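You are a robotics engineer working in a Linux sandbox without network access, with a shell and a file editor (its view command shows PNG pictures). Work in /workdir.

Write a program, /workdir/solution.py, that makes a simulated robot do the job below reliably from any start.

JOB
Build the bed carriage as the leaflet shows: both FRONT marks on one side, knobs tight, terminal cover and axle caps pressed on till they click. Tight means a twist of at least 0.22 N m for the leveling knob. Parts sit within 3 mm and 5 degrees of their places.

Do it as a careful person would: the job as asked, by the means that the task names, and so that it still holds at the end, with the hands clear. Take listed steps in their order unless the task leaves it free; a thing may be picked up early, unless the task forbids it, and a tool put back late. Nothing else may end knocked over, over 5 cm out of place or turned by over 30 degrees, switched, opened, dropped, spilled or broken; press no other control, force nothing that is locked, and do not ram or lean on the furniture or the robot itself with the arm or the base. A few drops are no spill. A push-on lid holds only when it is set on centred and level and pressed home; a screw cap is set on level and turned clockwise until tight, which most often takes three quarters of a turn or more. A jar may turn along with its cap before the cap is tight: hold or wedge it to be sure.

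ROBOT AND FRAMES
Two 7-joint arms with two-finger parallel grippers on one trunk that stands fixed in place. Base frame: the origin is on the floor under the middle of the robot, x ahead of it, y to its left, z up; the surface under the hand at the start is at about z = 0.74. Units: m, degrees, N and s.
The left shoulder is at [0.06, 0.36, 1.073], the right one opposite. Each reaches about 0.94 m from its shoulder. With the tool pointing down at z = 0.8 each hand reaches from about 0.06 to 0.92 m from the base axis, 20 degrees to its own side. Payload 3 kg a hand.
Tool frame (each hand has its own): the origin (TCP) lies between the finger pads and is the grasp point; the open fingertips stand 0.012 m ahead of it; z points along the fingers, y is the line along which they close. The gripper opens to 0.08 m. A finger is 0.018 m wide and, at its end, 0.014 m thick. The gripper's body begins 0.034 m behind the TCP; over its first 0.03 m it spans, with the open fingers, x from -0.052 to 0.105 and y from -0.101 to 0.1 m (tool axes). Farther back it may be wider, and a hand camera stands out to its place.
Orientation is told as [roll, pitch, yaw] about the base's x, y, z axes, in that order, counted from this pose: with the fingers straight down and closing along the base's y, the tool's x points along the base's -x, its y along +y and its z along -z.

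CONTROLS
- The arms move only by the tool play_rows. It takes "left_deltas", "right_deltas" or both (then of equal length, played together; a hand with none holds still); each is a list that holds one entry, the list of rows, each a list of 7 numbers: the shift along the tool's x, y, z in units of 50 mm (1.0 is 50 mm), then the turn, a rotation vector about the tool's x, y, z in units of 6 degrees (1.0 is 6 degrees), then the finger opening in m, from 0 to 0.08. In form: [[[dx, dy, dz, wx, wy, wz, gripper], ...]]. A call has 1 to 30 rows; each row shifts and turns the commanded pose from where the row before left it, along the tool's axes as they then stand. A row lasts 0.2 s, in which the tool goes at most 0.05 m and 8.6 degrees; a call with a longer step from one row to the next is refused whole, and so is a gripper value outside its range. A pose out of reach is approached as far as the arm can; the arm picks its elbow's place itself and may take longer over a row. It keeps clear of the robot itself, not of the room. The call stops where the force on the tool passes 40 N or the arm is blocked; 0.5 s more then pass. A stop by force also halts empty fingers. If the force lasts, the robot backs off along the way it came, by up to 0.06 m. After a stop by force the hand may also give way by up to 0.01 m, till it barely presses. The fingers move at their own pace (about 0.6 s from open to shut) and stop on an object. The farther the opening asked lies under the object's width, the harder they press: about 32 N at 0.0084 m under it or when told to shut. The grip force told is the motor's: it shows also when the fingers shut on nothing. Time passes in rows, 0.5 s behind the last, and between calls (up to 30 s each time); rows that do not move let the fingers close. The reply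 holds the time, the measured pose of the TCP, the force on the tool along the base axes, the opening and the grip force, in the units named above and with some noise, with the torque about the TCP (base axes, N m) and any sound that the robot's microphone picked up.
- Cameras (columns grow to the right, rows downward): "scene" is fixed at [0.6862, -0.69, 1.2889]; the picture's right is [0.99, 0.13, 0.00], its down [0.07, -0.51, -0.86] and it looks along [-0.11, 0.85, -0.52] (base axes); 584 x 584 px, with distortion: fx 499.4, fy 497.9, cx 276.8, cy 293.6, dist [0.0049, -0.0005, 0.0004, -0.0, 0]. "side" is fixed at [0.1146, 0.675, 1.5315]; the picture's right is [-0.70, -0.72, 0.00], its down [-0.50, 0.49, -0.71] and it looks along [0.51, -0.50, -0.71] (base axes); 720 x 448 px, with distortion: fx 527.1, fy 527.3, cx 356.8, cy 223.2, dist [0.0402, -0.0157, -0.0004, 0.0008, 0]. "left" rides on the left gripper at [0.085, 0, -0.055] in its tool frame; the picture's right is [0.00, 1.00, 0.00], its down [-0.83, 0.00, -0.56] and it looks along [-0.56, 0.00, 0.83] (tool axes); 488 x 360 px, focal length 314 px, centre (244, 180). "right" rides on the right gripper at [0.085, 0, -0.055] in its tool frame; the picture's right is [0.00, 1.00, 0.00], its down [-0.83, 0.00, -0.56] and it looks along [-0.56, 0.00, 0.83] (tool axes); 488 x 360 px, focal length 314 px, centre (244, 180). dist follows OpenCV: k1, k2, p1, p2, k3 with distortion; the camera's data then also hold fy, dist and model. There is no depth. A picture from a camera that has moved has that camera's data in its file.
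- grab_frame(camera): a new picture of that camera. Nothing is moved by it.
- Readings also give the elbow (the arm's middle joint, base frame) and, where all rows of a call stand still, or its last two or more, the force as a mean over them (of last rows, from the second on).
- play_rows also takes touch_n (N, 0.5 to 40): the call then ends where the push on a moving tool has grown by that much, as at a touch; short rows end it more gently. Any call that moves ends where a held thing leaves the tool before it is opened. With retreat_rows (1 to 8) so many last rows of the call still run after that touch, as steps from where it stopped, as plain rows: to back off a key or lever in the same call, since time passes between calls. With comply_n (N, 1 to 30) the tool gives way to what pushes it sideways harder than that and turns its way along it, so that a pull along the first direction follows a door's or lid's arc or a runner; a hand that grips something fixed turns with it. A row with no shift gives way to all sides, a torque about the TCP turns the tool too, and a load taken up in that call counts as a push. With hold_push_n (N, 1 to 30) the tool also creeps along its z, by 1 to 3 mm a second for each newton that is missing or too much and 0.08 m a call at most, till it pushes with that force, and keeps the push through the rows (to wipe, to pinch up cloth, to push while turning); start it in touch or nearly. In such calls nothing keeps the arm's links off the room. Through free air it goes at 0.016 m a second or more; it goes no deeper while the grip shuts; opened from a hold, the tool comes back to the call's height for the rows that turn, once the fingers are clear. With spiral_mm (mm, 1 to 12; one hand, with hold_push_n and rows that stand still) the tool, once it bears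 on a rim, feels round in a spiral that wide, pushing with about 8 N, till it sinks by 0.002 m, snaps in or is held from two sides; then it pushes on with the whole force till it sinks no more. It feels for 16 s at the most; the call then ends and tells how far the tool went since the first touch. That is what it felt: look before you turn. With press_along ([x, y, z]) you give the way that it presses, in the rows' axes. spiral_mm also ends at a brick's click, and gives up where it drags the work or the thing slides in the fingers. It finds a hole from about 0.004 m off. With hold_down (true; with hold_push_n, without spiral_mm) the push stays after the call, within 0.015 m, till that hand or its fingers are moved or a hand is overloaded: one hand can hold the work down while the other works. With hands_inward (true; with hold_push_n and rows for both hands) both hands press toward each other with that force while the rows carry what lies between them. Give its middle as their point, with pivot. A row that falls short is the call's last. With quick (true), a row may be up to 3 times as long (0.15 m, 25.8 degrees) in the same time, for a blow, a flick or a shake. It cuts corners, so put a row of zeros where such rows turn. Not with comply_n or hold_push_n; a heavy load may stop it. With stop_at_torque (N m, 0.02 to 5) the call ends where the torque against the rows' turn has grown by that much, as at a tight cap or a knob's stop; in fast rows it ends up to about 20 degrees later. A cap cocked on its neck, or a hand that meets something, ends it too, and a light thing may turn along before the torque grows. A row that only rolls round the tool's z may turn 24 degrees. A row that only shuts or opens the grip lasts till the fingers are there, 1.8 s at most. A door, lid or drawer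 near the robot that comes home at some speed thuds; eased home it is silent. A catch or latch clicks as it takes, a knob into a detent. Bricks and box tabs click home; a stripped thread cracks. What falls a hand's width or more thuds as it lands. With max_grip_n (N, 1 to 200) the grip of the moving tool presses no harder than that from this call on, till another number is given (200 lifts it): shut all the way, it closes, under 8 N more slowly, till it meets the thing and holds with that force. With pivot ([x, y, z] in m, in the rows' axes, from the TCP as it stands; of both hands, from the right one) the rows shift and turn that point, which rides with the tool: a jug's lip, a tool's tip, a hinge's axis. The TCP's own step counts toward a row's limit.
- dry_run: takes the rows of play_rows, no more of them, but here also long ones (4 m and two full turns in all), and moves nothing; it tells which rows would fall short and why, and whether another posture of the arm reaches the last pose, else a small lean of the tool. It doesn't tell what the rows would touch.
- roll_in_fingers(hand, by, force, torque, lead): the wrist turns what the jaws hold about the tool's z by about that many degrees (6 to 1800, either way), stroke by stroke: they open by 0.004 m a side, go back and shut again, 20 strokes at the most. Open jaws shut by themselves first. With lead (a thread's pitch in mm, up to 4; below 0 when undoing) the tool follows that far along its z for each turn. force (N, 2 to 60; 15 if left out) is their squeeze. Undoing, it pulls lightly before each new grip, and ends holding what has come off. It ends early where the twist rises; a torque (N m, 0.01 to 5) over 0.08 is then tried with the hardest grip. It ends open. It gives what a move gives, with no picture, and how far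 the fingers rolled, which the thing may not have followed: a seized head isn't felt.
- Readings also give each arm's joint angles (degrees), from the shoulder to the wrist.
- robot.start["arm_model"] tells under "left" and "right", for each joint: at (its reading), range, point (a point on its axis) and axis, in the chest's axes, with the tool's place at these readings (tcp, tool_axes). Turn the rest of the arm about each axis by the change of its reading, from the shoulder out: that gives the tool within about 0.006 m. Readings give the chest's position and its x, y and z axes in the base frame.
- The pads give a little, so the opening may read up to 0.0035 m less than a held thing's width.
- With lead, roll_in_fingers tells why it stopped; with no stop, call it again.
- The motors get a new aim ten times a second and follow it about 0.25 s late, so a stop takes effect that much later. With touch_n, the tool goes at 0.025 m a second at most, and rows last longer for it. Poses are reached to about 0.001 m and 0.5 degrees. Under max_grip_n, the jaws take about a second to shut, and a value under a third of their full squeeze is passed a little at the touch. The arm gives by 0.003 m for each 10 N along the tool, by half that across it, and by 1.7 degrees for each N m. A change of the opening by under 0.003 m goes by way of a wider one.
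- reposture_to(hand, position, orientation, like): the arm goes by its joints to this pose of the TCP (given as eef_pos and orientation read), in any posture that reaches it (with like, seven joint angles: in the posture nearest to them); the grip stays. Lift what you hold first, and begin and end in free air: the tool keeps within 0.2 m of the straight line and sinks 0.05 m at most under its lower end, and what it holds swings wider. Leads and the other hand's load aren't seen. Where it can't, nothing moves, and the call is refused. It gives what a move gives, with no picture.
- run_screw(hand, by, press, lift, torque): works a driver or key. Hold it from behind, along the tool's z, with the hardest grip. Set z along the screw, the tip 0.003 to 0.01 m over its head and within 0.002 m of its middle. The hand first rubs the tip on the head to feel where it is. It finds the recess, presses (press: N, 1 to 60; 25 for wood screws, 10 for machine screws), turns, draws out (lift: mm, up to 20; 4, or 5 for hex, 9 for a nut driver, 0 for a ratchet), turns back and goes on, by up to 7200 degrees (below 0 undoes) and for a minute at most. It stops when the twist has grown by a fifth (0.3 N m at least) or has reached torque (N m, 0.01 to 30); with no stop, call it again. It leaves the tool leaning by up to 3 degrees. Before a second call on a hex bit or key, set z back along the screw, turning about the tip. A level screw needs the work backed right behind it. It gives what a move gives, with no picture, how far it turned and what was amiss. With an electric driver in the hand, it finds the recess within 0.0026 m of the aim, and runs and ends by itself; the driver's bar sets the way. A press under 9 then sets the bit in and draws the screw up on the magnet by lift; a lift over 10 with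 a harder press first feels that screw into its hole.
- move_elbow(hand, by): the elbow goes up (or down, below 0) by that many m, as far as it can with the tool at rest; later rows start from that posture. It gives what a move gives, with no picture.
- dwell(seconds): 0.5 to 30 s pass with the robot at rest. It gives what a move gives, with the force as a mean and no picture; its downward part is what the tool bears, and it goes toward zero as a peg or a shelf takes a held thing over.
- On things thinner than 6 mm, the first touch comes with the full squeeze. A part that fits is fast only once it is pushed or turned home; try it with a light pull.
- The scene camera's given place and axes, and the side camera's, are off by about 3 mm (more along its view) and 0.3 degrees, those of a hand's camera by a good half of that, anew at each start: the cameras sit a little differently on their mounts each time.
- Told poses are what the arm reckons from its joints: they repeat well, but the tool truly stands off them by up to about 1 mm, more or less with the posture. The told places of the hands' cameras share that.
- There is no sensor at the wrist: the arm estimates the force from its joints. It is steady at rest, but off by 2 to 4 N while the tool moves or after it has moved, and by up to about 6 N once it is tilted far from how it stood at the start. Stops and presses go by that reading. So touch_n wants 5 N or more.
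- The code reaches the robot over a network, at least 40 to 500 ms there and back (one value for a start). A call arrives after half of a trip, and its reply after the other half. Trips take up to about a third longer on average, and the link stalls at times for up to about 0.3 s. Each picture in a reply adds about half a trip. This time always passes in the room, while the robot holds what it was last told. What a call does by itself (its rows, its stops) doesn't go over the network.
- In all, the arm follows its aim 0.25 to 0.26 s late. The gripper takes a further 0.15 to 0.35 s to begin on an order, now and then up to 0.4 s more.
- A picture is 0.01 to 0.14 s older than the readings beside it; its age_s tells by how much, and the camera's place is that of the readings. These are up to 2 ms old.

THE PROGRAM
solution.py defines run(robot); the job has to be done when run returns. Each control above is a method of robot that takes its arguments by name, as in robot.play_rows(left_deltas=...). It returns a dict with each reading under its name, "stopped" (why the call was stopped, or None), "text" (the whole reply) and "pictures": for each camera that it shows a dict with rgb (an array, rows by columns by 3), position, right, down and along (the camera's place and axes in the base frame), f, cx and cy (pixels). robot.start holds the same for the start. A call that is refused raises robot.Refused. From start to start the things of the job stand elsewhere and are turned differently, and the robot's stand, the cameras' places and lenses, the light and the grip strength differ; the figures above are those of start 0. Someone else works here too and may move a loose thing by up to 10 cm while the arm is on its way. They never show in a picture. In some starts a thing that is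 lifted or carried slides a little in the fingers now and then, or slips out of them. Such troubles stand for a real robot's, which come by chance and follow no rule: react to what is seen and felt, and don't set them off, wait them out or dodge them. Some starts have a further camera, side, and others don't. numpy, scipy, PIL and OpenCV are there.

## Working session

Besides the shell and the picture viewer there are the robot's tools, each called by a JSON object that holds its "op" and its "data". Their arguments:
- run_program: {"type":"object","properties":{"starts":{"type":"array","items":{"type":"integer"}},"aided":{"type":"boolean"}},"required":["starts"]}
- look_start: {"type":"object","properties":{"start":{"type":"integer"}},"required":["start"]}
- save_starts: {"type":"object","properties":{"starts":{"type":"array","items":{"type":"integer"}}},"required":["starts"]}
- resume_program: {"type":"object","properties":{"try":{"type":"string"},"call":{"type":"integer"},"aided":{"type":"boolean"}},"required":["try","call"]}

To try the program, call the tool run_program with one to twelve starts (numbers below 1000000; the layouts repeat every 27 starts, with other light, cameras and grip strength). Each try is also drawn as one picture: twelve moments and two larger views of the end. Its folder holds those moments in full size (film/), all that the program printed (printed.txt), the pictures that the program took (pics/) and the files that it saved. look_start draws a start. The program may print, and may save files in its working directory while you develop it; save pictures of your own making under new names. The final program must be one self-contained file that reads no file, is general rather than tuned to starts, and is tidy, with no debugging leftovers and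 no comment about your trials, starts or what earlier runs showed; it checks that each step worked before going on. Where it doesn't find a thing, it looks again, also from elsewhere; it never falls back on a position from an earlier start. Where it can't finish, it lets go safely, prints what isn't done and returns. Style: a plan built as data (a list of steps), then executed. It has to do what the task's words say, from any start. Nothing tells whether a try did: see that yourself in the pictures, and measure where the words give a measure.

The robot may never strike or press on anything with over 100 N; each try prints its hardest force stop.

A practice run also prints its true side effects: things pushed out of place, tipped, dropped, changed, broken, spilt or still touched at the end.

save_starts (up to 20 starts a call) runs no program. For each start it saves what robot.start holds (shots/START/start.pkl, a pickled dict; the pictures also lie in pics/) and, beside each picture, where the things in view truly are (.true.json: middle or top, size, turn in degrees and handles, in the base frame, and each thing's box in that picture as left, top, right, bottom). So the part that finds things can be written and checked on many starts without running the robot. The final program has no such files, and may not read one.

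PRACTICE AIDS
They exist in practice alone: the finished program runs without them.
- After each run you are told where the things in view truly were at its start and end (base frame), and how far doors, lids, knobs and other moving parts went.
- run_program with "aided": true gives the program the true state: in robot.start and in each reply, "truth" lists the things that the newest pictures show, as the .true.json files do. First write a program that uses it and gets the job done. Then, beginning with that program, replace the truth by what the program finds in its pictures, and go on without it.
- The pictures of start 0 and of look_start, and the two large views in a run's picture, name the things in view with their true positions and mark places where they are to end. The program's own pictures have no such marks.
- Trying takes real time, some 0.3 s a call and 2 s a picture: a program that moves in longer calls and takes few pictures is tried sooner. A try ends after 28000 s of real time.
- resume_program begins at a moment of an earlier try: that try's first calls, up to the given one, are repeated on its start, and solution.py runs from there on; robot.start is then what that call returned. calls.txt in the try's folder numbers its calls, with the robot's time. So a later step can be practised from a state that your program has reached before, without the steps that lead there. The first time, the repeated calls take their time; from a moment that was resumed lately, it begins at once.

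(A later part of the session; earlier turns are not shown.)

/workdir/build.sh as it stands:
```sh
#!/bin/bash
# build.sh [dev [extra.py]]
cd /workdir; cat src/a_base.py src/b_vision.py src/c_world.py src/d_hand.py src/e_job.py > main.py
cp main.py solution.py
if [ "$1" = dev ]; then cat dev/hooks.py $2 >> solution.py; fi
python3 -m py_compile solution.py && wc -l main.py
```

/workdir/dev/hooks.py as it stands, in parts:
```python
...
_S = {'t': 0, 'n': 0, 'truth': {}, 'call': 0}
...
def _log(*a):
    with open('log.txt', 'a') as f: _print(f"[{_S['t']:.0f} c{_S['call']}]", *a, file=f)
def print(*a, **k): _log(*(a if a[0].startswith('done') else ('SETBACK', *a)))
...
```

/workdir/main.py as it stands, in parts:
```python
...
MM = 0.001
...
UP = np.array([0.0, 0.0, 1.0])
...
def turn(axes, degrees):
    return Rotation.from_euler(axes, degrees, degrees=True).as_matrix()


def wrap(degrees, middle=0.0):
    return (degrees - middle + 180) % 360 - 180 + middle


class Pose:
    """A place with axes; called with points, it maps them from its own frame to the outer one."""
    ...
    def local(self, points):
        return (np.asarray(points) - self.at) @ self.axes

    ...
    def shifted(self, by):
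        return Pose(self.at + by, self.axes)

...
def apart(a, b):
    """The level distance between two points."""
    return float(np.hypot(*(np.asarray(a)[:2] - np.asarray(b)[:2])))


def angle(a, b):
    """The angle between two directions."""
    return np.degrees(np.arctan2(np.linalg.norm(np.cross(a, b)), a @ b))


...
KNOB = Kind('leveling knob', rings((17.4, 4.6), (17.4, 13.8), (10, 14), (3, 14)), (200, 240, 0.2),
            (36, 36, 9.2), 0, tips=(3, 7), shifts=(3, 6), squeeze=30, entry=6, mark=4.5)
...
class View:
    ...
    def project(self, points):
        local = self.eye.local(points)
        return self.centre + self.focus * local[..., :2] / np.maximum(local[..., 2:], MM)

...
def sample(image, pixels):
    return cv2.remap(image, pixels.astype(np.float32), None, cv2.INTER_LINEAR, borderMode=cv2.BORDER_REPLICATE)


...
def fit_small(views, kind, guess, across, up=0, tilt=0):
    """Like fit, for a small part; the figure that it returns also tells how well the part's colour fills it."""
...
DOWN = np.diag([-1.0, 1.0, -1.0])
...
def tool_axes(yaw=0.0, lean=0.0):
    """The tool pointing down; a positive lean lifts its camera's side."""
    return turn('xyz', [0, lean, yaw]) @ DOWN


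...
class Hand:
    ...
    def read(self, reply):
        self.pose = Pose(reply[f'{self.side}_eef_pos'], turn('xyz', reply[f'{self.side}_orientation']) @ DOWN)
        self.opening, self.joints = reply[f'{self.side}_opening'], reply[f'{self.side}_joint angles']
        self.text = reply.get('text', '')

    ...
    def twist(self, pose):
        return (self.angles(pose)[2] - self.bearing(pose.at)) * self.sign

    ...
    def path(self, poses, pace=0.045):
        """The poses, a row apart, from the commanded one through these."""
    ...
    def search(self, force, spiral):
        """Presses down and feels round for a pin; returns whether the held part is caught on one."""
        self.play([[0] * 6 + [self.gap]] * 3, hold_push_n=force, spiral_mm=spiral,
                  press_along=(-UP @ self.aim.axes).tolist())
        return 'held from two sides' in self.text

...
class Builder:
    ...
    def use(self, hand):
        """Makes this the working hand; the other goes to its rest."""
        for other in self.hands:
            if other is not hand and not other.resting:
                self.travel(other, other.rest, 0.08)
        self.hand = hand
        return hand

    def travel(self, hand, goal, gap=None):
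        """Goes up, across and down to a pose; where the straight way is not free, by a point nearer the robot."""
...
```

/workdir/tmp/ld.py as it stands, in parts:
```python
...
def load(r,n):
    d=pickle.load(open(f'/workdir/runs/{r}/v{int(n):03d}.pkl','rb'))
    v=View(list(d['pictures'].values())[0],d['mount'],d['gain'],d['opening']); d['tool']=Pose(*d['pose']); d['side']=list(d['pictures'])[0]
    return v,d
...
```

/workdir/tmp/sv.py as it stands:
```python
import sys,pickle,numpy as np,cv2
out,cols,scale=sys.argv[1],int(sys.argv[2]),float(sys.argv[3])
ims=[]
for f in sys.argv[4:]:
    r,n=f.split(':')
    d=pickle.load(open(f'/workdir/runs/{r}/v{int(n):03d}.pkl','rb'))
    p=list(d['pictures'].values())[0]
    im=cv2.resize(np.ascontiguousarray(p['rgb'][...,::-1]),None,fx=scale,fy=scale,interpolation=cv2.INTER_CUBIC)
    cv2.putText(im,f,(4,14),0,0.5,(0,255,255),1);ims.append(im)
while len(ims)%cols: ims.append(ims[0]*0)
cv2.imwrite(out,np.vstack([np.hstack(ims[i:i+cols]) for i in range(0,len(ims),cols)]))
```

```bash
cd /workdir
cat > dev/posture.py <<'E'

def _run0(robot):
    b = Builder(robot)
    for hand in b.hands:
        b.use(hand); s = hand.sign
        home = list(hand.joints)
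        def say(w):
            hand.read(robot.dwell(seconds=0.5)); _log(w, hand.side, 'tw', round(hand.twist(hand.pose)), hand.pose.at * 1e3, hand.joints)
        def fix(like, pose=None):
            pose = pose or hand.pose; t = _S['t']
            try:
                r = robot.reposture_to(hand=hand.side, position=pose.at.tolist(), orientation=Rotation.from_matrix(pose.axes @ DOWN).as_euler('xyz', degrees=True).tolist(), like=like)
                hand.read(r); hand.aim = hand.pose
                _log('REPOSTURE', round(_S['t'] - t, 1), hand.joints, (hand.pose.at - pose.at) * 1e3, r['stopped'], [l for l in r['text'].split('\n') if not l.startswith(('t:', 'left_', 'right_', 'chest'))])
            except robot.Refused as e: _log('REFUSED', e)
        for dist, sgn in ((0.45, -1), (0.45, 1), (0.6, -1), (0.6, 1)):
            at = [0.06 + dist, 0.36 * s, 0.87]
            for tw in ((0, -30, -50, -70, -90, -120, -150, -180, -90, 0) if sgn < 0 else (30, 50, 70, 90, 0)):
                b.travel(hand, Pose(at, tool_axes(tw * s))); say('at')
            if s > 0: b.travel(hand, hand.rest); say('rest')
            else: b.travel(hand, Pose([0.55, 0.2 * s, 0.95], DOWN)); say('high')
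            fix([0, 0, 0, 130, 0, 55, 0])
            b.travel(hand, hand.aim.shifted(0.03 * UP)); say('after')
E
./build.sh dev dev/posture.py
```

```text
1363 main.py
```

{"op": "run_program", "data": {"starts": [12], "aided": true}}

```text
start 12: the program ran to its end; ended at 268 s after 162 calls; force stops 0; side effects: none; picture: runs/015_start12/film.png
truly, at the start (base frame, m): silicone spacer middle [0.662, 0.165, 0.749], turned 142.0 degrees; silicone spacer middle [0.664, 0.236, 0.749], turned 118.0 degrees; silicone spacer middle [0.79, 0.378, 0.749], turned -138.0 degrees; silicone spacer middle [0.673, 0.309, 0.749], turned 119.0 degrees; carriage plate middle [0.808, 0.242, 0.772], turned 110.0 degrees; guide wheel middle [0.648, -0.033, 0.745], turned -124.0 degrees; guide wheel middle [0.626, -0.126, 0.745], turned -176.0 degrees; guide wheel middle [0.754, -0.178, 0.745], turned 37.0 degrees; terminal cover middle [0.673, 0.055, 0.747], turned -151.0 degrees; leveling knob middle [0.701, -0.128, 0.747], turned -95.0 degrees; leveling knob middle [0.785, -0.311, 0.747], turned -27.0 degrees; leveling knob middle [0.695, -0.202, 0.747], turned -70.0 degrees; leveling knob middle [0.762, -0.233, 0.747], turned -96.0 degrees; axle cap middle [0.862, -0.155, 0.747], turned -65.0 degrees; axle cap middle [0.872, -0.194, 0.747], turned -81.0 degrees; axle cap middle [0.811, -0.192, 0.747], turned 141.0 degrees
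truly, at the end (base frame, m): silicone spacer middle [0.662, 0.165, 0.749], turned 142.0 degrees; silicone spacer middle [0.664, 0.236, 0.749], turned 118.0 degrees; silicone spacer middle [0.79, 0.378, 0.749], turned -138.0 degrees; silicone spacer middle [0.673, 0.309, 0.749], turned 119.0 degrees; carriage plate middle [0.808, 0.242, 0.772], turned 110.0 degrees; guide wheel middle [0.648, -0.033, 0.745], turned -124.0 degrees; guide wheel middle [0.626, -0.126, 0.745], turned -176.0 degrees; guide wheel middle [0.754, -0.178, 0.745], turned 37.0 degrees; terminal cover middle [0.673, 0.055, 0.747], turned -151.0 degrees; leveling knob middle [0.701, -0.128, 0.747], turned -95.0 degrees; leveling knob middle [0.785, -0.311, 0.747], turned -27.0 degrees; leveling knob middle [0.695, -0.202, 0.747], turned -70.0 degrees; leveling knob middle [0.762, -0.233, 0.747], turned -96.0 degrees; axle cap middle [0.862, -0.155, 0.747], turned -65.0 degrees; axle cap middle [0.872, -0.194, 0.747], turned -81.0 degrees; axle cap middle [0.811, -0.192, 0.747], turned 141.0 degrees
```

```bash
cd /workdir && grep -vE "JOINTS|OFF AIM" runs/015_start12/log.txt | sed -E 's/ +/ /g' | cut -c1-260
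```

```text
[5 c3] at left tw 0 [509.9 360. 869.6] [0.1, 5.5, -0.1, 147.1, 0.0, 27.5, 0.0]
[8 c5] at left tw -30 [510. 360.2 869.8] [-2.1, 5.5, 2.0, 147.1, -0.3, 27.6, -29.8]
[11 c7] at left tw -50 [510. 359.9 869.8] [-3.5, 5.5, 3.4, 147.0, -0.6, 27.7, -49.7]
[14 c9] at left tw -70 [509.9 360. 869.7] [-4.9, 5.5, 4.8, 147.0, -1.0, 27.7, -69.2]
[17 c11] at left tw -90 [509.9 360.1 869.7] [-6.3, 5.5, 6.2, 147.0, -1.5, 27.7, -88.8]
[20 c13] at left tw -120 [509.9 359.9 869.8] [-8.5, 5.5, 8.3, 147.1, -2.1, 27.6, -118.5]
[24 c15] at left tw -150 [510. 359.8 869.8] [-10.7, 5.5, 10.4, 147.2, -2.6, 27.4, -147.9]
[27 c17] at left tw -180 [510.1 359.8 869.8] [-13.0, 5.5, 12.6, 147.2, -2.9, 27.2, -178.0]
[31 c19] at left tw -90 [509.8 360.2 869.7] [-6.5, 5.4, 6.3, 147.3, -1.1, 27.2, -89.3]
[36 c21] at left tw 0 [509.7 360.4 869.6] [0.1, 5.4, -0.1, 147.3, -0.5, 27.1, 0.1]
[40 c23] rest left tw -17 [449.9 479.8 999.9] [-8.4, -18.9, -8.8, 150.0, -3.8, 48.7, -14.1]
[41 c24] REPOSTURE 1.4 [-17.1, -18.7, 0.0, 150.0, 0.0, 48.6, -17.0] [-0.1 0.1 0. ] None []
[43 c26] after left tw -17 [ 449.7 480.1 1030.2] [-17.0, -21.4, -0.1, 147.7, -0.1, 53.8, -17.0]
[47 c28] at left tw 30 [510.7 359.7 869.9] [-12.3, 5.7, 12.0, 147.0, -2.3, 27.7, 31.7]
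[50 c30] at left tw 50 [510.1 360.2 869.4] [-10.6, 5.6, 10.3, 147.0, -2.0, 27.6, 51.4]
[53 c32] at left tw 70 [510. 360.4 869.5] [-8.9, 5.5, 8.6, 147.1, -1.7, 27.6, 71.3]
[56 c34] at left tw 90 [509.8 359.9 869.8] [-7.2, 5.5, 7.0, 147.1, -1.3, 27.6, 91.0]
[60 c36] at left tw 0 [509.9 359.8 870.1] [-12.9, 5.5, 12.6, 147.2, -2.2, 27.3, 1.6]
[64 c38] rest left tw -17 [ 449.3 479.8 1000.2] [-23.5, -18.8, 6.4, 150.0, 2.7, 48.9, -19.2]
[65 c39] REPOSTURE 1.2 [-20.2, -18.7, 3.2, 150.0, 1.3, 48.8, -18.1] [ 0.2 -0.1 0. ] None []
[67 c41] after left tw -17 [ 449.5 479.6 1030.2] [-20.1, -21.5, 3.0, 147.6, 1.3, 54.0, -18.2]
[71 c43] at left tw 0 [659.6 360.5 869.6] [-9.5, 25.2, 9.6, 116.4, -6.5, 39.0, 4.3]
[74 c45] at left tw -30 [659.8 360.3 870. ] [-14.2, 25.6, 14.5, 116.3, -10.1, 39.3, -23.1]
[77 c47] at left tw -50 [659.9 360. 870. ] [-17.4, 26.0, 17.8, 116.3, -12.6, 39.4, -41.5]
[80 c49] at left tw -70 [660. 360.5 870.6] [-21.0, 26.5, 21.4, 116.4, -14.6, 39.4, -60.5]
[83 c51] at left tw -90 [660.3 360.1 870.3] [-23.9, 27.3, 24.5, 116.0, -17.4, 40.2, -78.3]
[86 c53] at left tw -120 [659.7 359.8 870.1] [-29.2, 28.5, 30.0, 115.9, -21.0, 40.8, -106.4]
[89 c55] at left tw -150 [659.7 359.8 869.7] [-33.9, 30.1, 35.0, 115.6, -25.3, 41.8, -133.3]
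[92 c57] at left tw -180 [660.2 360.2 870.1] [-38.7, 32.0, 40.1, 115.2, -29.8, 43.1, -160.3]
[97 c59] at left tw -90 [659.7 360.2 870. ] [-23.4, 27.1, 24.0, 116.0, -16.3, 40.2, -79.4]
[101 c61] at left tw 0 [659.9 360. 869.8] [-7.5, 25.1, 7.7, 116.4, -5.0, 39.0, 3.2]
[105 c63] rest left tw -17 [ 450.2 480.9 1000.1] [-17.9, -18.5, 0.7, 149.8, 0.4, 48.9, -17.7]
[106 c64] REPOSTURE 1.2 [-17.9, -18.5, 0.7, 149.8, 0.4, 48.9, -17.7] [0. 0. 0.] None []
[109 c66] after left tw -17 [ 449.9 481. 1029.8] [-17.8, -21.3, 0.6, 147.5, 0.4, 54.0, -17.6]
[113 c68] at left tw 30 [659.7 359.8 869.9] [-7.0, 25.0, 7.2, 116.5, -5.2, 38.8, 33.6]
[116 c70] at left tw 50 [660.2 359.8 870. ] [-3.6, 24.9, 3.7, 116.4, -2.6, 38.8, 51.7]
[119 c72] at left tw 70 [660.1 359.7 869.9] [0.0, 24.9, 0.1, 116.4, -0.1, 38.8, 70.0]
[122 c74] at left tw 90 [660.2 359.8 870. ] [3.5, 24.9, -3.5, 116.4, 2.4, 38.8, 88.3]
[126 c76] at left tw 0 [660.4 360. 869.9] [-12.9, 25.5, 13.1, 116.4, -8.8, 38.9, 5.9]
[130 c78] rest left tw -17 [ 450.2 479.5 1000.4] [-23.7, -18.8, 6.7, 150.0, 3.1, 48.7, -19.4]
[131 c79] REPOSTURE 1.2 [-20.0, -18.7, 2.9, 150.0, 1.4, 48.6, -18.1] [-0.2 0.2 -0.1] None []
[134 c81] after left tw -17 [ 449.7 479.6 1030.2] [-19.9, -21.6, 2.7, 147.7, 1.4, 53.8, -18.1]
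[139 c84] at right tw 0 [ 510.1 -361.2 870.7] [2.1, 5.3, -2.1, 147.1, 0.3, 27.6, -0.4]
[143 c86] at right tw -30 [ 509.8 -360. 870. ] [0.0, 5.4, 0.0, 147.1, -0.1, 27.6, -29.9]
[146 c88] at right tw -50 [ 509.7 -360.1 870. ] [-1.5, 5.4, 1.4, 147.1, -0.4, 27.6, -49.8]
[149 c90] at right tw -70 [ 509.7 -360.5 870. ] [-2.9, 5.4, 2.8, 147.1, -0.8, 27.6, -69.6]
[152 c92] at right tw -90 [ 509.8 -359.9 869.8] [-4.4, 5.5, 4.2, 147.1, -1.2, 27.7, -89.3]
[155 c94] at right tw -120 [ 509.8 -359.6 869.8] [-6.5, 5.5, 6.4, 147.1, -1.8, 27.6, -118.6]
[158 c96] at right tw -150 [ 509.9 -359.5 869.8] [-8.8, 5.5, 8.6, 147.1, -1.6, 27.6, -148.8]
[161 c98] at right tw -180 [ 509.9 -359.6 869.8] [-11.1, 5.5, 10.8, 147.1, -2.2, 27.6, -178.3]
[166 c100] at right tw -90 [ 509.9 -359.8 869.6] [-4.7, 5.5, 4.6, 147.1, -0.6, 27.5, -89.8]
[170 c102] at right tw 0 [ 510.5 -360. 869.5] [1.7, 5.6, -1.6, 146.9, 0.2, 27.7, -0.1]
[174 c104] high right tw 18 [ 549.5 -199.6 949.9] [11.5, 4.3, 6.6, 132.8, -0.8, 43.1, 18.7]
[175 c105] REPOSTURE 1.2 [11.5, 4.3, 6.6, 132.8, -0.8, 43.1, 18.7] [0. 0. 0.] None []
[178 c107] after right tw 18 [ 549.5 -199.7 979.7] [11.5, 1.3, 6.7, 131.5, -0.3, 47.4, 18.4]
[181 c109] at right tw 30 [ 509.7 -360.1 870.1] [2.5, 5.4, -2.4, 147.0, 0.7, 27.8, 29.3]
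[184 c111] at right tw 50 [ 510.4 -360.1 870.2] [3.9, 5.5, -3.8, 147.0, 1.0, 27.7, 49.1]
[187 c113] at right tw 70 [ 510.1 -360. 870.1] [5.3, 5.5, -5.1, 147.1, 1.3, 27.6, 69.0]
[190 c115] at right tw 90 [ 510.2 -360.3 870.1] [6.7, 5.5, -6.5, 147.1, 1.5, 27.6, 88.7]
[194 c117] at right tw 0 [ 510. -359.6 869.9] [0.4, 5.4, -0.3, 147.3, -0.3, 27.1, 0.3]
[198 c119] high right tw 18 [ 550.2 -199.2 949.9] [10.3, 4.3, 7.9, 132.9, -0.7, 42.8, 18.8]
[199 c120] REPOSTURE 1.3 [10.3, 4.3, 7.9, 132.9, -0.7, 42.8, 18.8] [0. 0.1 0. ] None []
[201 c122] after right tw 18 [ 550. -199. 980.1] [10.2, 1.3, 8.0, 131.5, -0.1, 47.1, 18.4]
[205 c124] at right tw 0 [ 660. -360.3 869.8] [2.6, 24.9, -2.7, 116.4, 2.0, 38.7, -1.3]
[208 c126] at right tw -30 [ 660.3 -360.1 869.8] [-2.5, 25.0, 2.5, 116.3, -1.6, 38.9, -28.8]
[211 c128] at right tw -50 [ 659.9 -359.7 870.3] [-5.8, 25.0, 5.9, 116.4, -4.1, 38.9, -47.2]
[213 c130] at right tw -70 [ 660.2 -359.8 870.4] [-9.2, 25.2, 9.4, 116.3, -6.6, 39.1, -65.7]
[216 c132] at right tw -90 [ 659.9 -360. 870.4] [-12.8, 25.5, 13.1, 116.2, -8.6, 39.3, -84.4]
[219 c134] at right tw -120 [ 660.2 -360. 869.9] [-17.8, 26.2, 18.2, 116.0, -12.6, 39.7, -111.5]
[223 c136] at right tw -150 [ 660.1 -360. 870. ] [-23.0, 27.2, 23.6, 115.9, -16.4, 40.3, -139.2]
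[226 c138] at right tw -180 [ 660.4 -359.9 870.2] [-28.0, 28.3, 28.8, 115.7, -20.8, 40.9, -166.1]
[230 c140] at right tw -90 [ 660.2 -360.1 869.7] [-13.0, 25.5, 13.3, 116.4, -9.4, 39.0, -83.8]
[235 c142] at right tw 0 [ 659.6 -360.5 869.9] [1.8, 24.8, -1.9, 116.5, 1.5, 38.7, -1.2]
[238 c144] high right tw 18 [ 550.1 -200.5 950.3] [13.8, 4.2, 4.2, 132.9, -0.3, 42.9, 18.1]
[239 c145] REPOSTURE 1.2 [13.8, 4.2, 4.2, 132.9, -0.3, 42.9, 18.1] [0. 0. 0.] None []
[242 c147] after right tw 18 [ 550. -200.9 980.4] [13.8, 1.2, 4.2, 131.5, 0.0, 47.3, 17.9]
[246 c149] at right tw 30 [ 659.4 -359. 870.5] [4.6, 24.8, -4.7, 116.6, 3.4, 38.8, 27.8]
[249 c151] at right tw 50 [ 659.5 -359.2 870.7] [8.0, 24.9, -8.1, 116.6, 5.8, 38.7, 46.2]
[252 c153] at right tw 70 [ 660.3 -359.4 869.5] [11.3, 25.4, -11.5, 116.5, 8.2, 38.7, 64.4]
[256 c155] at right tw 90 [ 660.6 -360.7 869.7] [14.7, 25.8, -15.1, 116.1, 10.6, 39.4, 83.0]
[260 c157] at right tw 0 [ 660. -360.7 869.6] [-0.4, 24.9, 0.3, 116.5, -0.3, 38.6, 0.3]
[264 c159] high right tw 18 [ 550. -200.1 948.7] [11.4, 4.3, 6.7, 132.9, -0.9, 42.7, 18.9]
[265 c160] REPOSTURE 1.4 [11.4, 4.3, 6.7, 132.9, -0.9, 42.7, 18.9] [0. 0. 0.1] None []
[268 c162] after right tw 18 [ 549.9 -200.1 978.6] [11.4, 1.4, 6.8, 131.6, -0.4, 47.0, 18.6]
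[268 c162] wall 200
```

```bash
cd /workdir && cat > dev/posture.py <<'E'

def _run0(robot):
    b = Builder(robot)
    hand = b.use(b.hands[0]); s = 1
    def say(w): _log(w, 'tw', round(hand.twist(hand.pose)), hand.pose.at * 1e3, hand.joints)
    def extra(r): return [l for l in r['text'].split('\n') if not l.startswith(('t:', 'left_', 'right_', 'chest'))]
    def fix(like, pose=None):
        pose = pose or hand.pose; t = _S['t']
        try:
            r = robot.reposture_to(hand=hand.side, position=pose.at.tolist(), orientation=Rotation.from_matrix(pose.axes @ DOWN).as_euler('xyz', degrees=True).tolist(), like=like)
            hand.read(r); hand.aim = hand.pose
            _log('REPOSTURE', round(_S['t'] - t, 1), hand.joints, (hand.pose.at - pose.at) * 1e3, r['stopped'], extra(r))
        except robot.Refused as e: _log('REFUSED', e)
    def up():
        t, p = _S['t'], hand.pose
        try:
            r = robot.move_elbow(hand=hand.side, by=0.3); hand.read(r); hand.aim = hand.pose
            _log('ELBOW', round(_S['t'] - t, 1), hand.joints, (hand.pose.at - p.at) * 1e3, r['stopped'], extra(r))
        except robot.Refused as e: _log('REFUSED', e)
    at = [0.53, 0.36, 0.87]
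    for tilt in (5, 12, 20, 32):
        _log('== tilt', tilt)
        for tws in ((0, -30, -60, -90, -120, -150, -180), (30, 60, 90)):
            for tw in tws:
                b.travel(hand, Pose(at, turn('y', tilt) @ tool_axes(tw))); say('at')
            up()
            b.travel(hand, Pose(at, DOWN)); say('back')
            up()
            if abs(hand.joints[0]) > 30:
                b.travel(hand, hand.rest); say('rest'); fix([0, 0, 0, 130, 0, 55, 0])
    _log('== as in the runs')
    for p, yaw in (([0.629, 0.41, 0.818], -140), ([0.549, 0.232, 0.816], 60)):
        b.travel(hand, Pose(p, tool_axes(yaw, -10))); say('at')
        b.travel(hand, Pose([0.6, 0.2, 0.86], DOWN)); say('back')
        b.travel(hand, hand.rest); say('rest'); fix([0, 0, 0, 130, 0, 55, 0])
E
./build.sh dev dev/posture.py
```

```text
1363 main.py
```

{"op": "run_program", "data": {"starts": [12], "aided": true}}

```text
start 12: the program ran to its end; ended at 160 s after 73 calls; force stops 0; side effects: none; picture: runs/016_start12/film.png
truly, at the start (base frame, m): silicone spacer middle [0.662, 0.165, 0.749], turned 142.0 degrees; silicone spacer middle [0.664, 0.236, 0.749], turned 118.0 degrees; silicone spacer middle [0.79, 0.378, 0.749], turned -138.0 degrees; silicone spacer middle [0.673, 0.309, 0.749], turned 119.0 degrees; carriage plate middle [0.808, 0.242, 0.772], turned 110.0 degrees; guide wheel middle [0.648, -0.033, 0.745], turned -124.0 degrees; guide wheel middle [0.626, -0.126, 0.745], turned -176.0 degrees; guide wheel middle [0.754, -0.178, 0.745], turned 37.0 degrees; terminal cover middle [0.673, 0.055, 0.747], turned -151.0 degrees; leveling knob middle [0.701, -0.128, 0.747], turned -95.0 degrees; leveling knob middle [0.785, -0.311, 0.747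], turned -27.0 degrees; leveling knob middle [0.695, -0.202, 0.747], turned -70.0 degrees; leveling knob middle [0.762, -0.233, 0.747], turned -96.0 degrees; axle cap middle [0.862, -0.155, 0.747], turned -65.0 degrees; axle cap middle [0.872, -0.194, 0.747], turned -81.0 degrees; axle cap middle [0.811, -0.192, 0.747], turned 141.0 degrees
truly, at the end (base frame, m): silicone spacer middle [0.662, 0.165, 0.749], turned 142.0 degrees; silicone spacer middle [0.664, 0.236, 0.749], turned 118.0 degrees; silicone spacer middle [0.79, 0.378, 0.749], turned -138.0 degrees; silicone spacer middle [0.673, 0.309, 0.749], turned 119.0 degrees; carriage plate middle [0.808, 0.242, 0.772], turned 110.0 degrees; guide wheel middle [0.648, -0.033, 0.745], turned -124.0 degrees; guide wheel middle [0.626, -0.126, 0.745], turned -176.0 degrees; guide wheel middle [0.754, -0.178, 0.745], turned 37.0 degrees; terminal cover middle [0.673, 0.055, 0.747], turned -151.0 degrees; leveling knob middle [0.701, -0.128, 0.747], turned -95.0 degrees; leveling knob middle [0.785, -0.311, 0.747], turned -27.0 degrees; leveling knob middle [0.695, -0.202, 0.747], turned -70.0 degrees; leveling knob middle [0.762, -0.233, 0.747], turned -96.0 degrees; axle cap middle [0.862, -0.155, 0.747], turned -65.0 degrees; axle cap middle [0.872, -0.194, 0.747], turned -81.0 degrees; axle cap middle [0.811, -0.192, 0.747], turned 141.0 degrees
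```

```bash
cd /workdir && grep -vE "JOINTS|OFF AIM" runs/016_start12/log.txt | sed -E 's/ +/ /g; s/ \[ ?5[23][0-9.]+ 3[56][0-9.]+ 8[67][0-9.]+ ?\]//' | cut -c1-230
```

```text
[2 c1] == tilt 5
[4 c2] at tw 0 [-0.2, 9.4, 0.1, 139.7, 0.4, 35.9, -0.5]
[6 c3] at tw -30 [-3.0, 9.3, 2.9, 140.1, -0.6, 35.4, -29.6]
[8 c4] at tw -60 [-5.8, 9.3, 5.6, 140.0, -1.7, 35.5, -58.8]
[10 c5] at tw -90 [-8.7, 9.4, 8.5, 140.0, -2.4, 35.5, -88.3]
[12 c6] at tw -120 [-11.6, 9.6, 11.3, 139.8, -3.4, 35.8, -117.7]
[14 c7] at tw -150 [-14.7, 9.7, 14.3, 139.9, -4.1, 35.7, -147.0]
[16 c8] at tw -180 [-17.8, 9.8, 17.3, 139.9, -4.9, 35.6, -176.4]
[17 c9] ELBOW 1.2 [-17.8, 9.8, 17.3, 139.9, -5.0, 35.7, -176.3] [ 0. -0.1 0.2] None ['left hand out of reach, approached as far as the arm can: row 1']
[22 c10] back tw 0 [-0.1, 8.0, 0.0, 143.2, 0.6, 29.1, -0.5]
[24 c11] ELBOW 1.1 [-0.1, 8.0, 0.0, 143.2, 0.5, 29.1, -0.7] [-0.1 0. -0.2] None ['left hand out of reach, approached as far as the arm can: row 1']
[26 c12] at tw 30 [3.2, 9.4, -3.0, 139.9, 0.2, 35.5, 30.2]
[27 c13] at tw 60 [6.0, 9.5, -5.8, 139.7, 1.4, 35.9, 59.3]
[30 c14] at tw 90 [9.0, 9.5, -8.6, 139.8, 1.9, 35.9, 88.8]
[31 c15] ELBOW 1.2 [8.9, 9.5, -8.6, 139.8, 1.9, 35.8, 88.7] [-0.1 0.4 0. ] None ['left hand out of reach, approached as far as the arm can: row 1']
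[34 c16] back tw 0 [0.1, 8.0, -0.1, 143.4, -0.1, 28.5, 0.3]
[36 c17] ELBOW 1.3 [0.2, 8.0, -0.1, 143.4, -0.2, 28.5, 0.4] [ 0. -0.1 0. ] None ['left hand out of reach, approached as far as the arm can: row 1']
[36 c17] == tilt 12
[37 c18] at tw 0 [0.0, 11.8, 0.0, 134.8, 0.1, 45.2, -0.3]
[39 c19] at tw -31 [-3.0, 11.9, 2.9, 134.6, -0.7, 45.6, -29.7]
[41 c20] at tw -61 [-6.0, 11.9, 5.9, 134.6, -1.8, 45.5, -59.0]
[42 c21] at tw -90 [-9.1, 12.1, 8.9, 134.5, -2.4, 45.5, -88.5]
[44 c22] at tw -120 [-12.1, 12.2, 11.9, 134.5, -3.7, 45.7, -117.6]
[46 c23] at tw -150 [-15.3, 12.3, 15.0, 134.5, -4.3, 45.8, -147.1]
[48 c24] at tw -180 [-18.5, 12.5, 18.2, 134.6, -5.3, 45.5, -176.2]
[49 c25] ELBOW 1.1 [-18.5, 12.5, 18.2, 134.6, -5.3, 45.5, -176.0] [0.1 0. 0. ] None ['left hand out of reach, approached as far as the arm can: row 1']
[55 c26] back tw 0 [-0.5, 8.0, 0.4, 143.4, 0.0, 28.6, -0.2]
[56 c27] ELBOW 1.2 [-0.5, 8.0, 0.5, 143.4, 0.0, 28.6, -0.4] [-0.1 0. 0. ] None ['left hand out of reach, approached as far as the arm can: row 1']
[58 c28] at tw 31 [2.6, 11.9, -2.5, 134.5, 0.6, 45.6, 29.8]
[60 c29] at tw 61 [5.6, 12.0, -5.4, 134.4, 1.6, 45.9, 59.4]
[62 c30] at tw 90 [8.5, 12.2, -8.4, 134.4, 2.6, 45.8, 88.4]
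[64 c31] ELBOW 1.3 [8.5, 12.2, -8.4, 134.4, 2.6, 45.7, 88.3] [0. 0. 0.] None ['left hand out of reach, approached as far as the arm can: row 1']
[67 c32] back tw 0 [-0.2, 8.0, 0.2, 143.6, -0.2, 28.1, 0.0]
[68 c33] ELBOW 1.2 [-0.1, 8.0, 0.1, 143.6, -0.3, 28.1, 0.3] [ 0.2 -0.1 0.1] None ['left hand out of reach, approached as far as the arm can: row 1']
[68 c33] == tilt 20
[70 c34] at tw 0 [-0.3, 15.5, 0.2, 128.1, 0.2, 56.4, -0.3]
[72 c35] at tw -32 [-3.5, 15.6, 3.5, 128.0, -1.0, 56.5, -29.4]
[74 c36] at tw -62 [-6.6, 15.8, 6.7, 128.0, -2.4, 56.5, -58.4]
[76 c37] at tw -90 [-10.0, 15.7, 10.1, 128.2, -3.5, 56.2, -87.7]
[78 c38] at tw -119 [-13.5, 16.0, 13.5, 128.2, -4.3, 56.3, -116.9]
[80 c39] at tw -149 [-17.0, 16.4, 17.0, 127.9, -5.5, 56.7, -146.0]
[82 c40] at tw -180 [-20.5, 16.6, 20.7, 128.1, -6.8, 56.5, -175.2]
[83 c41] ELBOW 1.2 [-20.5, 16.6, 20.6, 128.1, -6.7, 56.5, -175.0] [ 0. 0. -0.1] None ['left hand out of reach, approached as far as the arm can: row 1']
[89 c42] back tw 0 [-2.0, 8.0, 2.0, 143.0, -1.2, 29.4, 1.0]
[90 c43] ELBOW 1.1 [-2.1, 8.0, 2.0, 143.2, -1.1, 29.3, 0.9] [-0.4 -0.1 0.3] None ['left hand out of reach, approached as far as the arm can: row 1']
[92 c44] at tw 32 [0.9, 15.5, -0.9, 128.2, 0.4, 56.0, 29.7]
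[94 c45] at tw 61 [4.3, 15.6, -4.3, 128.2, 1.3, 56.2, 59.0]
[96 c46] at tw 90 [7.6, 15.8, -7.6, 128.0, 2.5, 56.4, 88.2]
[97 c47] ELBOW 1.3 [7.6, 15.8, -7.6, 128.0, 2.5, 56.4, 88.1] [ 0.2 -0.4 -0.2] None ['left hand out of reach, approached as far as the arm can: row 1']
[100 c48] back tw 0 [-1.3, 8.0, 1.3, 143.4, -0.1, 28.4, -0.3]
[102 c49] ELBOW 1.1 [-1.3, 8.0, 1.2, 143.4, -0.2, 28.5, 0.1] [ 0.1 0.3 -0.2] None ['left hand out of reach, approached as far as the arm can: row 1']
[102 c49] == tilt 32
[104 c50] at tw 0 [-1.1, 22.1, 1.1, 118.0, -0.5, 71.7, 0.3]
[106 c51] at tw -34 [-4.8, 22.2, 5.0, 118.1, -1.8, 71.5, -28.6]
[108 c52] at tw -64 [-8.5, 22.3, 9.0, 118.1, -3.4, 71.5, -57.4]
[110 c53] at tw -90 [-12.5, 22.7, 12.9, 118.0, -4.6, 71.7, -86.3]
[111 c54] at tw -116 [-16.3, 23.1, 17.0, 118.0, -6.4, 71.9, -115.1]
[113 c55] at tw -146 [-20.4, 23.7, 21.3, 118.0, -7.9, 72.0, -143.9]
[115 c56] at tw -180 [-24.5, 24.4, 25.6, 118.0, -9.8, 72.3, -172.5]
[117 c57] ELBOW 1.2 [-24.5, 24.4, 25.5, 118.0, -9.8, 72.3, -172.3] [ 0. 0. -0.1] None ['left hand out of reach, approached as far as the arm can: row 1']
[122 c58] back tw 0 [-5.9, 8.2, 5.7, 143.1, -1.7, 28.9, 1.5]
[124 c59] ELBOW 1.2 [-5.9, 8.2, 5.7, 143.2, -1.7, 28.8, 1.4] [0. 0. 0.] None ['left hand out of reach, approached as far as the arm can: row 1']
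[126 c60] at tw 34 [-2.2, 22.0, 2.2, 118.4, -0.7, 71.5, 30.6]
[128 c61] at tw 64 [1.7, 22.1, -1.8, 118.2, 0.8, 71.5, 59.6]
[130 c62] at tw 90 [5.6, 22.2, -5.9, 118.1, 2.1, 71.7, 88.3]
[131 c63] ELBOW 1.3 [5.6, 22.2, -5.9, 118.1, 2.1, 71.7, 88.2] [ 0. -0.2 0.1] None ['left hand out of reach, approached as far as the arm can: row 1']
[135 c64] back tw 0 [-3.3, 8.0, 3.3, 143.5, -0.9, 28.3, 0.4]
[136 c65] ELBOW 1.3 [-3.2, 8.0, 3.2, 143.4, -1.1, 28.3, 0.8] [0.2 0.3 0.1] None ['left hand out of reach, approached as far as the arm can: row 1']
[136 c65] == as in the runs
[141 c66] at tw -145 [629. 410.2 817.1] [-29.2, 32.7, 23.3, 115.3, -10.2, 43.5, -140.1]
[146 c67] back tw 17 [600.6 199.3 860.4] [16.1, 21.3, 0.4, 124.2, 0.2, 34.8, 16.5]
[148 c68] rest tw -17 [ 449.7 479.2 1000.8] [-2.7, -19.2, -14.5, 149.7, -5.9, 49.4, -12.4]
[150 c69] REPOSTURE 1.6 [-18.2, -18.6, 1.2, 149.6, 0.6, 49.4, -17.3] [0.1 0. 0.5] None []
[153 c70] at tw 75 [549.4 231.2 816.4] [0.4, 20.9, 13.3, 135.5, -34.9, 24.9, 104.4]
[156 c71] back tw 16 [599.3 200. 860.4] [-18.2, 25.5, 34.3, 123.9, -24.0, 36.8, 32.6]
[158 c72] rest tw -17 [ 450.8 480.9 1000. ] [-42.6, -20.6, 25.5, 149.9, 12.1, 49.1, -26.7]
[160 c73] REPOSTURE 1.7 [-19.2, -18.7, 2.0, 150.2, 1.3, 47.8, -18.4] [ 0.5 -0.2 -0.2] None []
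[160 c73] wall 114
```

```bash
cd /workdir && cat > tmp/fk.py <<'E'
import sys,pickle,numpy as np
sys.path.insert(0,'/workdir')
from scipy.spatial.transform import Rotation as Ro
np.set_printoptions(precision=1,suppress=True,linewidth=200)
M=pickle.load(open('/workdir/shots/0/start.pkl','rb'))['arm_model']
def fk(side,q):
    m=M[side]; R=np.eye(3); t=np.zeros(3); pts=[]; axs=[]
    for a0,p,ax,qq in zip(m['at'],m['point'],m['axis'],q):
        p=R@p+t; ax=R@ax; ax=ax/np.linalg.norm(ax); pts.append(p+[0,0,1.073]); axs.append(ax)
        r=Ro.from_rotvec(ax*np.radians(qq-a0)).as_matrix()
        R=r@R; t=r@(t-p)+p
    return R@m['tcp']+t+[0,0,1.073], R@np.array(m['tool_axes']).T, np.array(pts), np.array(axs)
def ik(side,q,P,Rg,n=30):
    q=np.array(q,float)
    for _ in range(n):
        p,R,pts,axs=fk(side,q)
        e=np.r_[P-p,Ro.from_matrix(Rg@R.T).as_rotvec()]
        if abs(e).max()<1e-4: break
        J=np.vstack([np.cross(axs,p-pts).T,axs.T])
        q+=np.degrees(J.T@np.linalg.solve(J@J.T+1e-4*np.eye(6),e))
    return q
if __name__=='__main__':
    a=np.array([117.8,25.5,-135,149.3,23.4,51.9,-35.3]); b=np.array([-17.1,-18.7,0,150,0,48.6,-17])
    for t in np.linspace(0,1,7): print(fk('left',a+(b-a)*t)[0]*1e3)
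    p,R,pts,axs=fk('left',[0,0,0,90,0,90,0]); print(p*1e3); print(pts*1e3); print(axs*100); print(R)
E
python3 tmp/fk.py
```

```text
[449.  480.2 997.2]
[422.4 488.2 921.4]
[403.3 475.4 875.3]
[404.2 456.  866.8]
[421.3 447.4 893.6]
[440.6 457.1 944.1]
[ 450.   480.  1000.4]
[ 614.5  360.  1264.5]
[[  60.   360.  1073. ]
 [  60.   360.  1073. ]
 [  60.1  360.  1389. ]
 [ 142.5  360.  1389. ]
 [ 526.6  360.  1471.5]
 [ 526.6  360.  1471.5]
 [ 614.6  360.  1364.5]]
[[   0.    0. -100.]
 [   0.  100.    0.]
 [  -0.   -0. -100.]
 [  -0.  100.   -0.]
 [-100.    0.    0.]
 [  -0.  100.    0.]
 [   0.   -0.  100.]]
[[-1. -0. -0.]
 [-0.  1.  0.]
 [ 0.  0. -1.]]
```

```bash
cd /workdir && cat > tmp/fk2.py <<'E'
from fk import *
import re,glob
DOWN=np.diag([-1.,1,-1])
rest=np.array([.544,.536,1.0])
nom=ik('left',[-20,0,0,132,0,48,-20],rest,DOWN); print(nom)
def go(q,P,Rg):
    p,R,_,_=fk('left',q); rv=Ro.from_matrix(Rg@R.T).as_rotvec()
    if abs(q[6])>100 and rv[2]*q[6]>0: rv=rv-2*np.pi*rv/np.linalg.norm(rv)
    for t in np.linspace(0,1,40): q=ik('left',q,p+(P-p)*t,Ro.from_rotvec(rv*t).as_matrix()@R,5)
    return q
for q in ([117.8,25.5,-135,149.3,23.4,51.9,-35.3],[87.9,51.3,-64.8,132.1,62.6,39.9,38.1],[117.5,-55,-117,116,-52,57,-110],[163.1,-77.8,-106.1,74.7,-73.8,78.1,24.5],[163.7,-99.3,-92.2,94.5,-99.2,88.4,36.3],[143,-62,-124,92,-43,80,31.7]):
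    a=go(np.array(q,float),rest,DOWN)
    P=np.array([fk('left',a+(nom-a)*t)[0]-rest for t in np.linspace(0,1,21)])*1e3
    print(a,'dev',np.linalg.norm(P,axis=1).max().round(),'sink',P[:,2].min().round())
E
cd tmp && python3 fk2.py
```

```text
[-20.   -0.6   0.  130.4   0.   50.1 -20. ]
[ 106.5    0.9 -126.6  130.4    1.    50.1  -20.7] dev 6.0 sink -6.0
[ 69.4  21.8 -92.4 129.2  27.   54.9 -39.5] dev 72.0 sink -70.0
[ 63.2  -4.3 -82.7 130.3  -5.5  50.3 -15.9] dev 12.0 sink -0.0
[ 77.6 -65.  -80.7 124.9 -64.4  83.   22.9] dev 203.0 sink -0.0
[ 84.7 -92.7 -71.5 123.4 -81.9 106.9  28.9] dev 282.0 sink -0.0
[ 72.9 -37.1 -86.4 127.6 -42.6  62.8  10.2] dev 118.0 sink -0.0
```

```bash
cd /workdir && cat tmp/ld.py; python3 - <<'E'
import pickle,cv2,numpy as np
ims=[]
for r,n in (('014_start11',114),('014_start12',103),('014_start3',281),('014_start21',294)):
    d=pickle.load(open(f'runs/{r}/v{n:03d}.pkl','rb')); p=list(d['pictures'].values())[0]
    ims.append(cv2.resize(p['rgb'][90:290,144:344,::-1],None,fx=2,fy=2,interpolation=cv2.INTER_CUBIC))
cv2.imwrite('tmp/o.png',np.hstack(ims))
E
```

```text
import sys,pickle,glob,numpy as np,cv2
sys.path.insert(0,'/workdir')
import main as M
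from main import *
np.set_printoptions(precision=1,suppress=True,linewidth=200)
def load(r,n):
    d=pickle.load(open(f'/workdir/runs/{r}/v{int(n):03d}.pkl','rb'))
    v=View(list(d['pictures'].values())[0],d['mount'],d['gain'],d['opening']); d['tool']=Pose(*d['pose']); d['side']=list(d['pictures'])[0]
    return v,d
def calls(r): return sorted(int(f.split('/v')[-1][:-4]) for f in glob.glob(f'/workdir/runs/{r}/v*.pkl'))
KINDS={k.name:k for k in SMALL_KINDS+(PLATE,)}
BEDX={}
```

View /workdir/tmp/o.png

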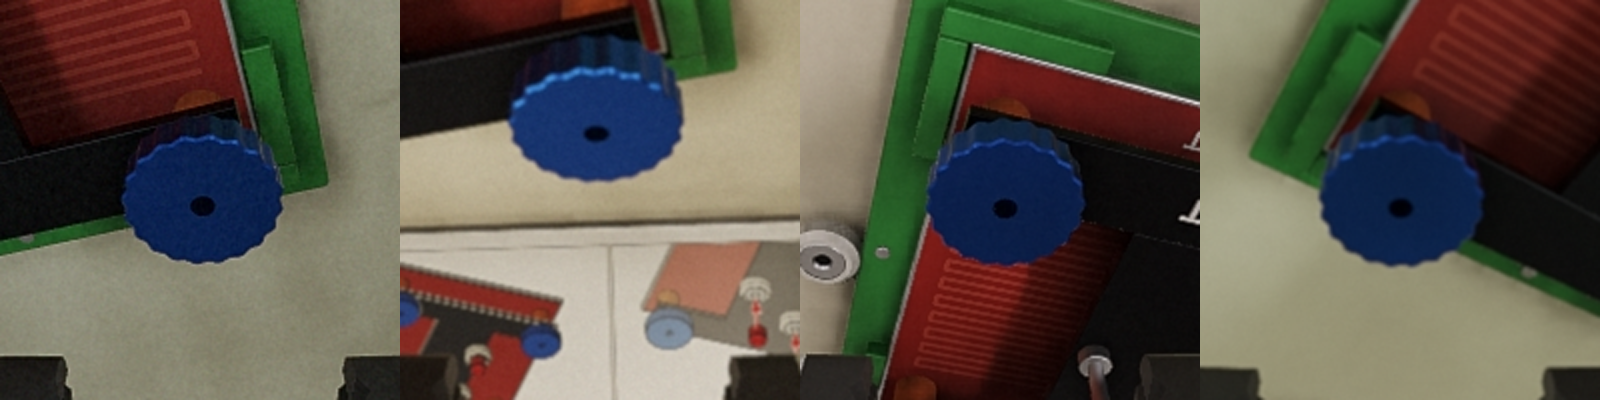

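```bash
cd /workdir && cat > tmp/k1.py <<'E'
from ld import *
import re
def profile(view,pose):
    th=np.radians(np.arange(0,360,1.5)); r=np.arange(15.5,19.6,0.25)
    pts=MM*np.stack([np.outer(r,np.cos(th)),np.outer(r,np.sin(th)),np.full((len(r),len(th)),13.6)],-1)
    px=view.project(pose(pts))
    blue=view.rgb[...,2]-view.rgb[...,0]
    prof=sample(blue,px).mean(0)/np.median(sample(blue,px)[0])
    eye=pose.local(view.eye.at); far=np.cos(th-np.arctan2(eye[1],eye[0]))<0.1
    from scipy.ndimage import uniform_filter1d as uf
    return th,prof-uf(prof,12,mode='wrap'),far
rows=[]
for f in sorted(glob.glob('/workdir/runs/014_start*/log.txt')):
    L=open(f).read().split('\n'); r=f.split('/')[-2]
    for i,l in enumerate(L):
        if 'done: mount the leveling' in l:
            n=int(re.search(r'c(\d+)',l).group(1)); v,d=load(r,n)
            T=[t for t in d['truth'] if t['name']=='leveling knob' and t['centre'][2]>.785]
            t=min(T,key=lambda t:apart(t['centre'],d['tool'].at))
            pose,q=fit_small([v],KNOB,Pose([*t['centre'][:2],.781]),2)
            th,p,far=profile(v,pose)
            S=[abs((p*far*np.exp(1j*N*th)).sum()) for N in range(14,30)]
            rows.append((r,n,t['yaw'],14+int(np.argmax(S)),th,p,far))
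for N in (20,):
  for r,n,yaw,best,th,p,far in rows:
    c=(p*far*np.exp(1j*N*th)).sum()/far.sum(); c2=(p*~far*np.exp(1j*N*th)).sum()/(~far).sum()
    print(r,n,best,'amp %.3f err %.1f | near amp %.3f err %.1f'%(abs(c),wrap(np.degrees(np.angle(c))-N*yaw)/N,abs(c2),wrap(np.degrees(np.angle(c2))-N*yaw)/N))
E
cd tmp && python3 k1.py
```

```text
014_start11 114 20 amp 0.044 err 0.0 | near amp 0.033 err 0.7
014_start11 158 20 amp 0.045 err 0.3 | near amp 0.039 err 0.7
014_start11 202 20 amp 0.045 err -0.9 | near amp 0.033 err 0.1
014_start11 250 20 amp 0.046 err -0.5 | near amp 0.034 err -0.5
014_start12 103 20 amp 0.026 err 0.3 | near amp 0.042 err 0.0
014_start12 223 20 amp 0.039 err 0.3 | near amp 0.039 err 0.6
014_start12 476 20 amp 0.074 err -0.4 | near amp 0.024 err 1.0
014_start12 528 20 amp 0.055 err 0.1 | near amp 0.032 err -0.0
014_start14 103 20 amp 0.040 err -0.6 | near amp 0.032 err 0.4
014_start14 268 20 amp 0.055 err 0.3 | near amp 0.022 err 1.4
014_start14 280 20 amp 0.068 err -0.5 | near amp 0.028 err 0.7
014_start14 516 21 amp 0.053 err 0.2 | near amp 0.026 err 0.3
014_start16 103 20 amp 0.044 err 0.2 | near amp 0.033 err 1.3
014_start16 177 20 amp 0.044 err 0.6 | near amp 0.036 err 1.3
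014_start16 278 20 amp 0.076 err -1.1 | near amp 0.028 err 0.7
014_start16 321 20 amp 0.057 err 0.3 | near amp 0.037 err 0.6
014_start21 127 20 amp 0.046 err 0.1 | near amp 0.036 err 0.4
014_start21 294 20 amp 0.048 err 0.1 | near amp 0.031 err 0.3
014_start21 344 20 amp 0.056 err -0.9 | near amp 0.031 err -0.3
014_start21 387 20 amp 0.048 err 0.1 | near amp 0.042 err 0.2
014_start22 209 20 amp 0.058 err 0.3 | near amp 0.055 err 0.4
014_start22 279 20 amp 0.052 err -0.4 | near amp 0.042 err 0.1
014_start22 373 20 amp 0.067 err -0.1 | near amp 0.025 err 0.7
014_start22 680 15 amp 0.001 err -8.0 | near amp 0.002 err -5.8
014_start26 153 20 amp 0.053 err 0.2 | near amp 0.043 err -0.6
014_start26 297 20 amp 0.053 err 0.8 | near amp 0.031 err 0.7
014_start26 351 20 amp 0.071 err 0.1 | near amp 0.021 err 0.8
014_start26 394 20 amp 0.063 err 0.8 | near amp 0.025 err 0.2
014_start3 124 20 amp 0.045 err -0.3 | near amp 0.045 err -0.4
014_start3 238 20 amp 0.048 err -0.1 | near amp 0.038 err -0.4
014_start3 281 20 amp 0.061 err -0.9 | near amp 0.027 err -0.3
014_start3 338 20 amp 0.063 err -0.4 | near amp 0.035 err -0.5
```

```bash
cd /workdir && python3 tmp/sv.py tmp/o.png 3 1 014_start11:446 014_start21:502 014_start26:537 014_start3:433 014_start14:819 014_start3:446
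```

```text
(no output)
```

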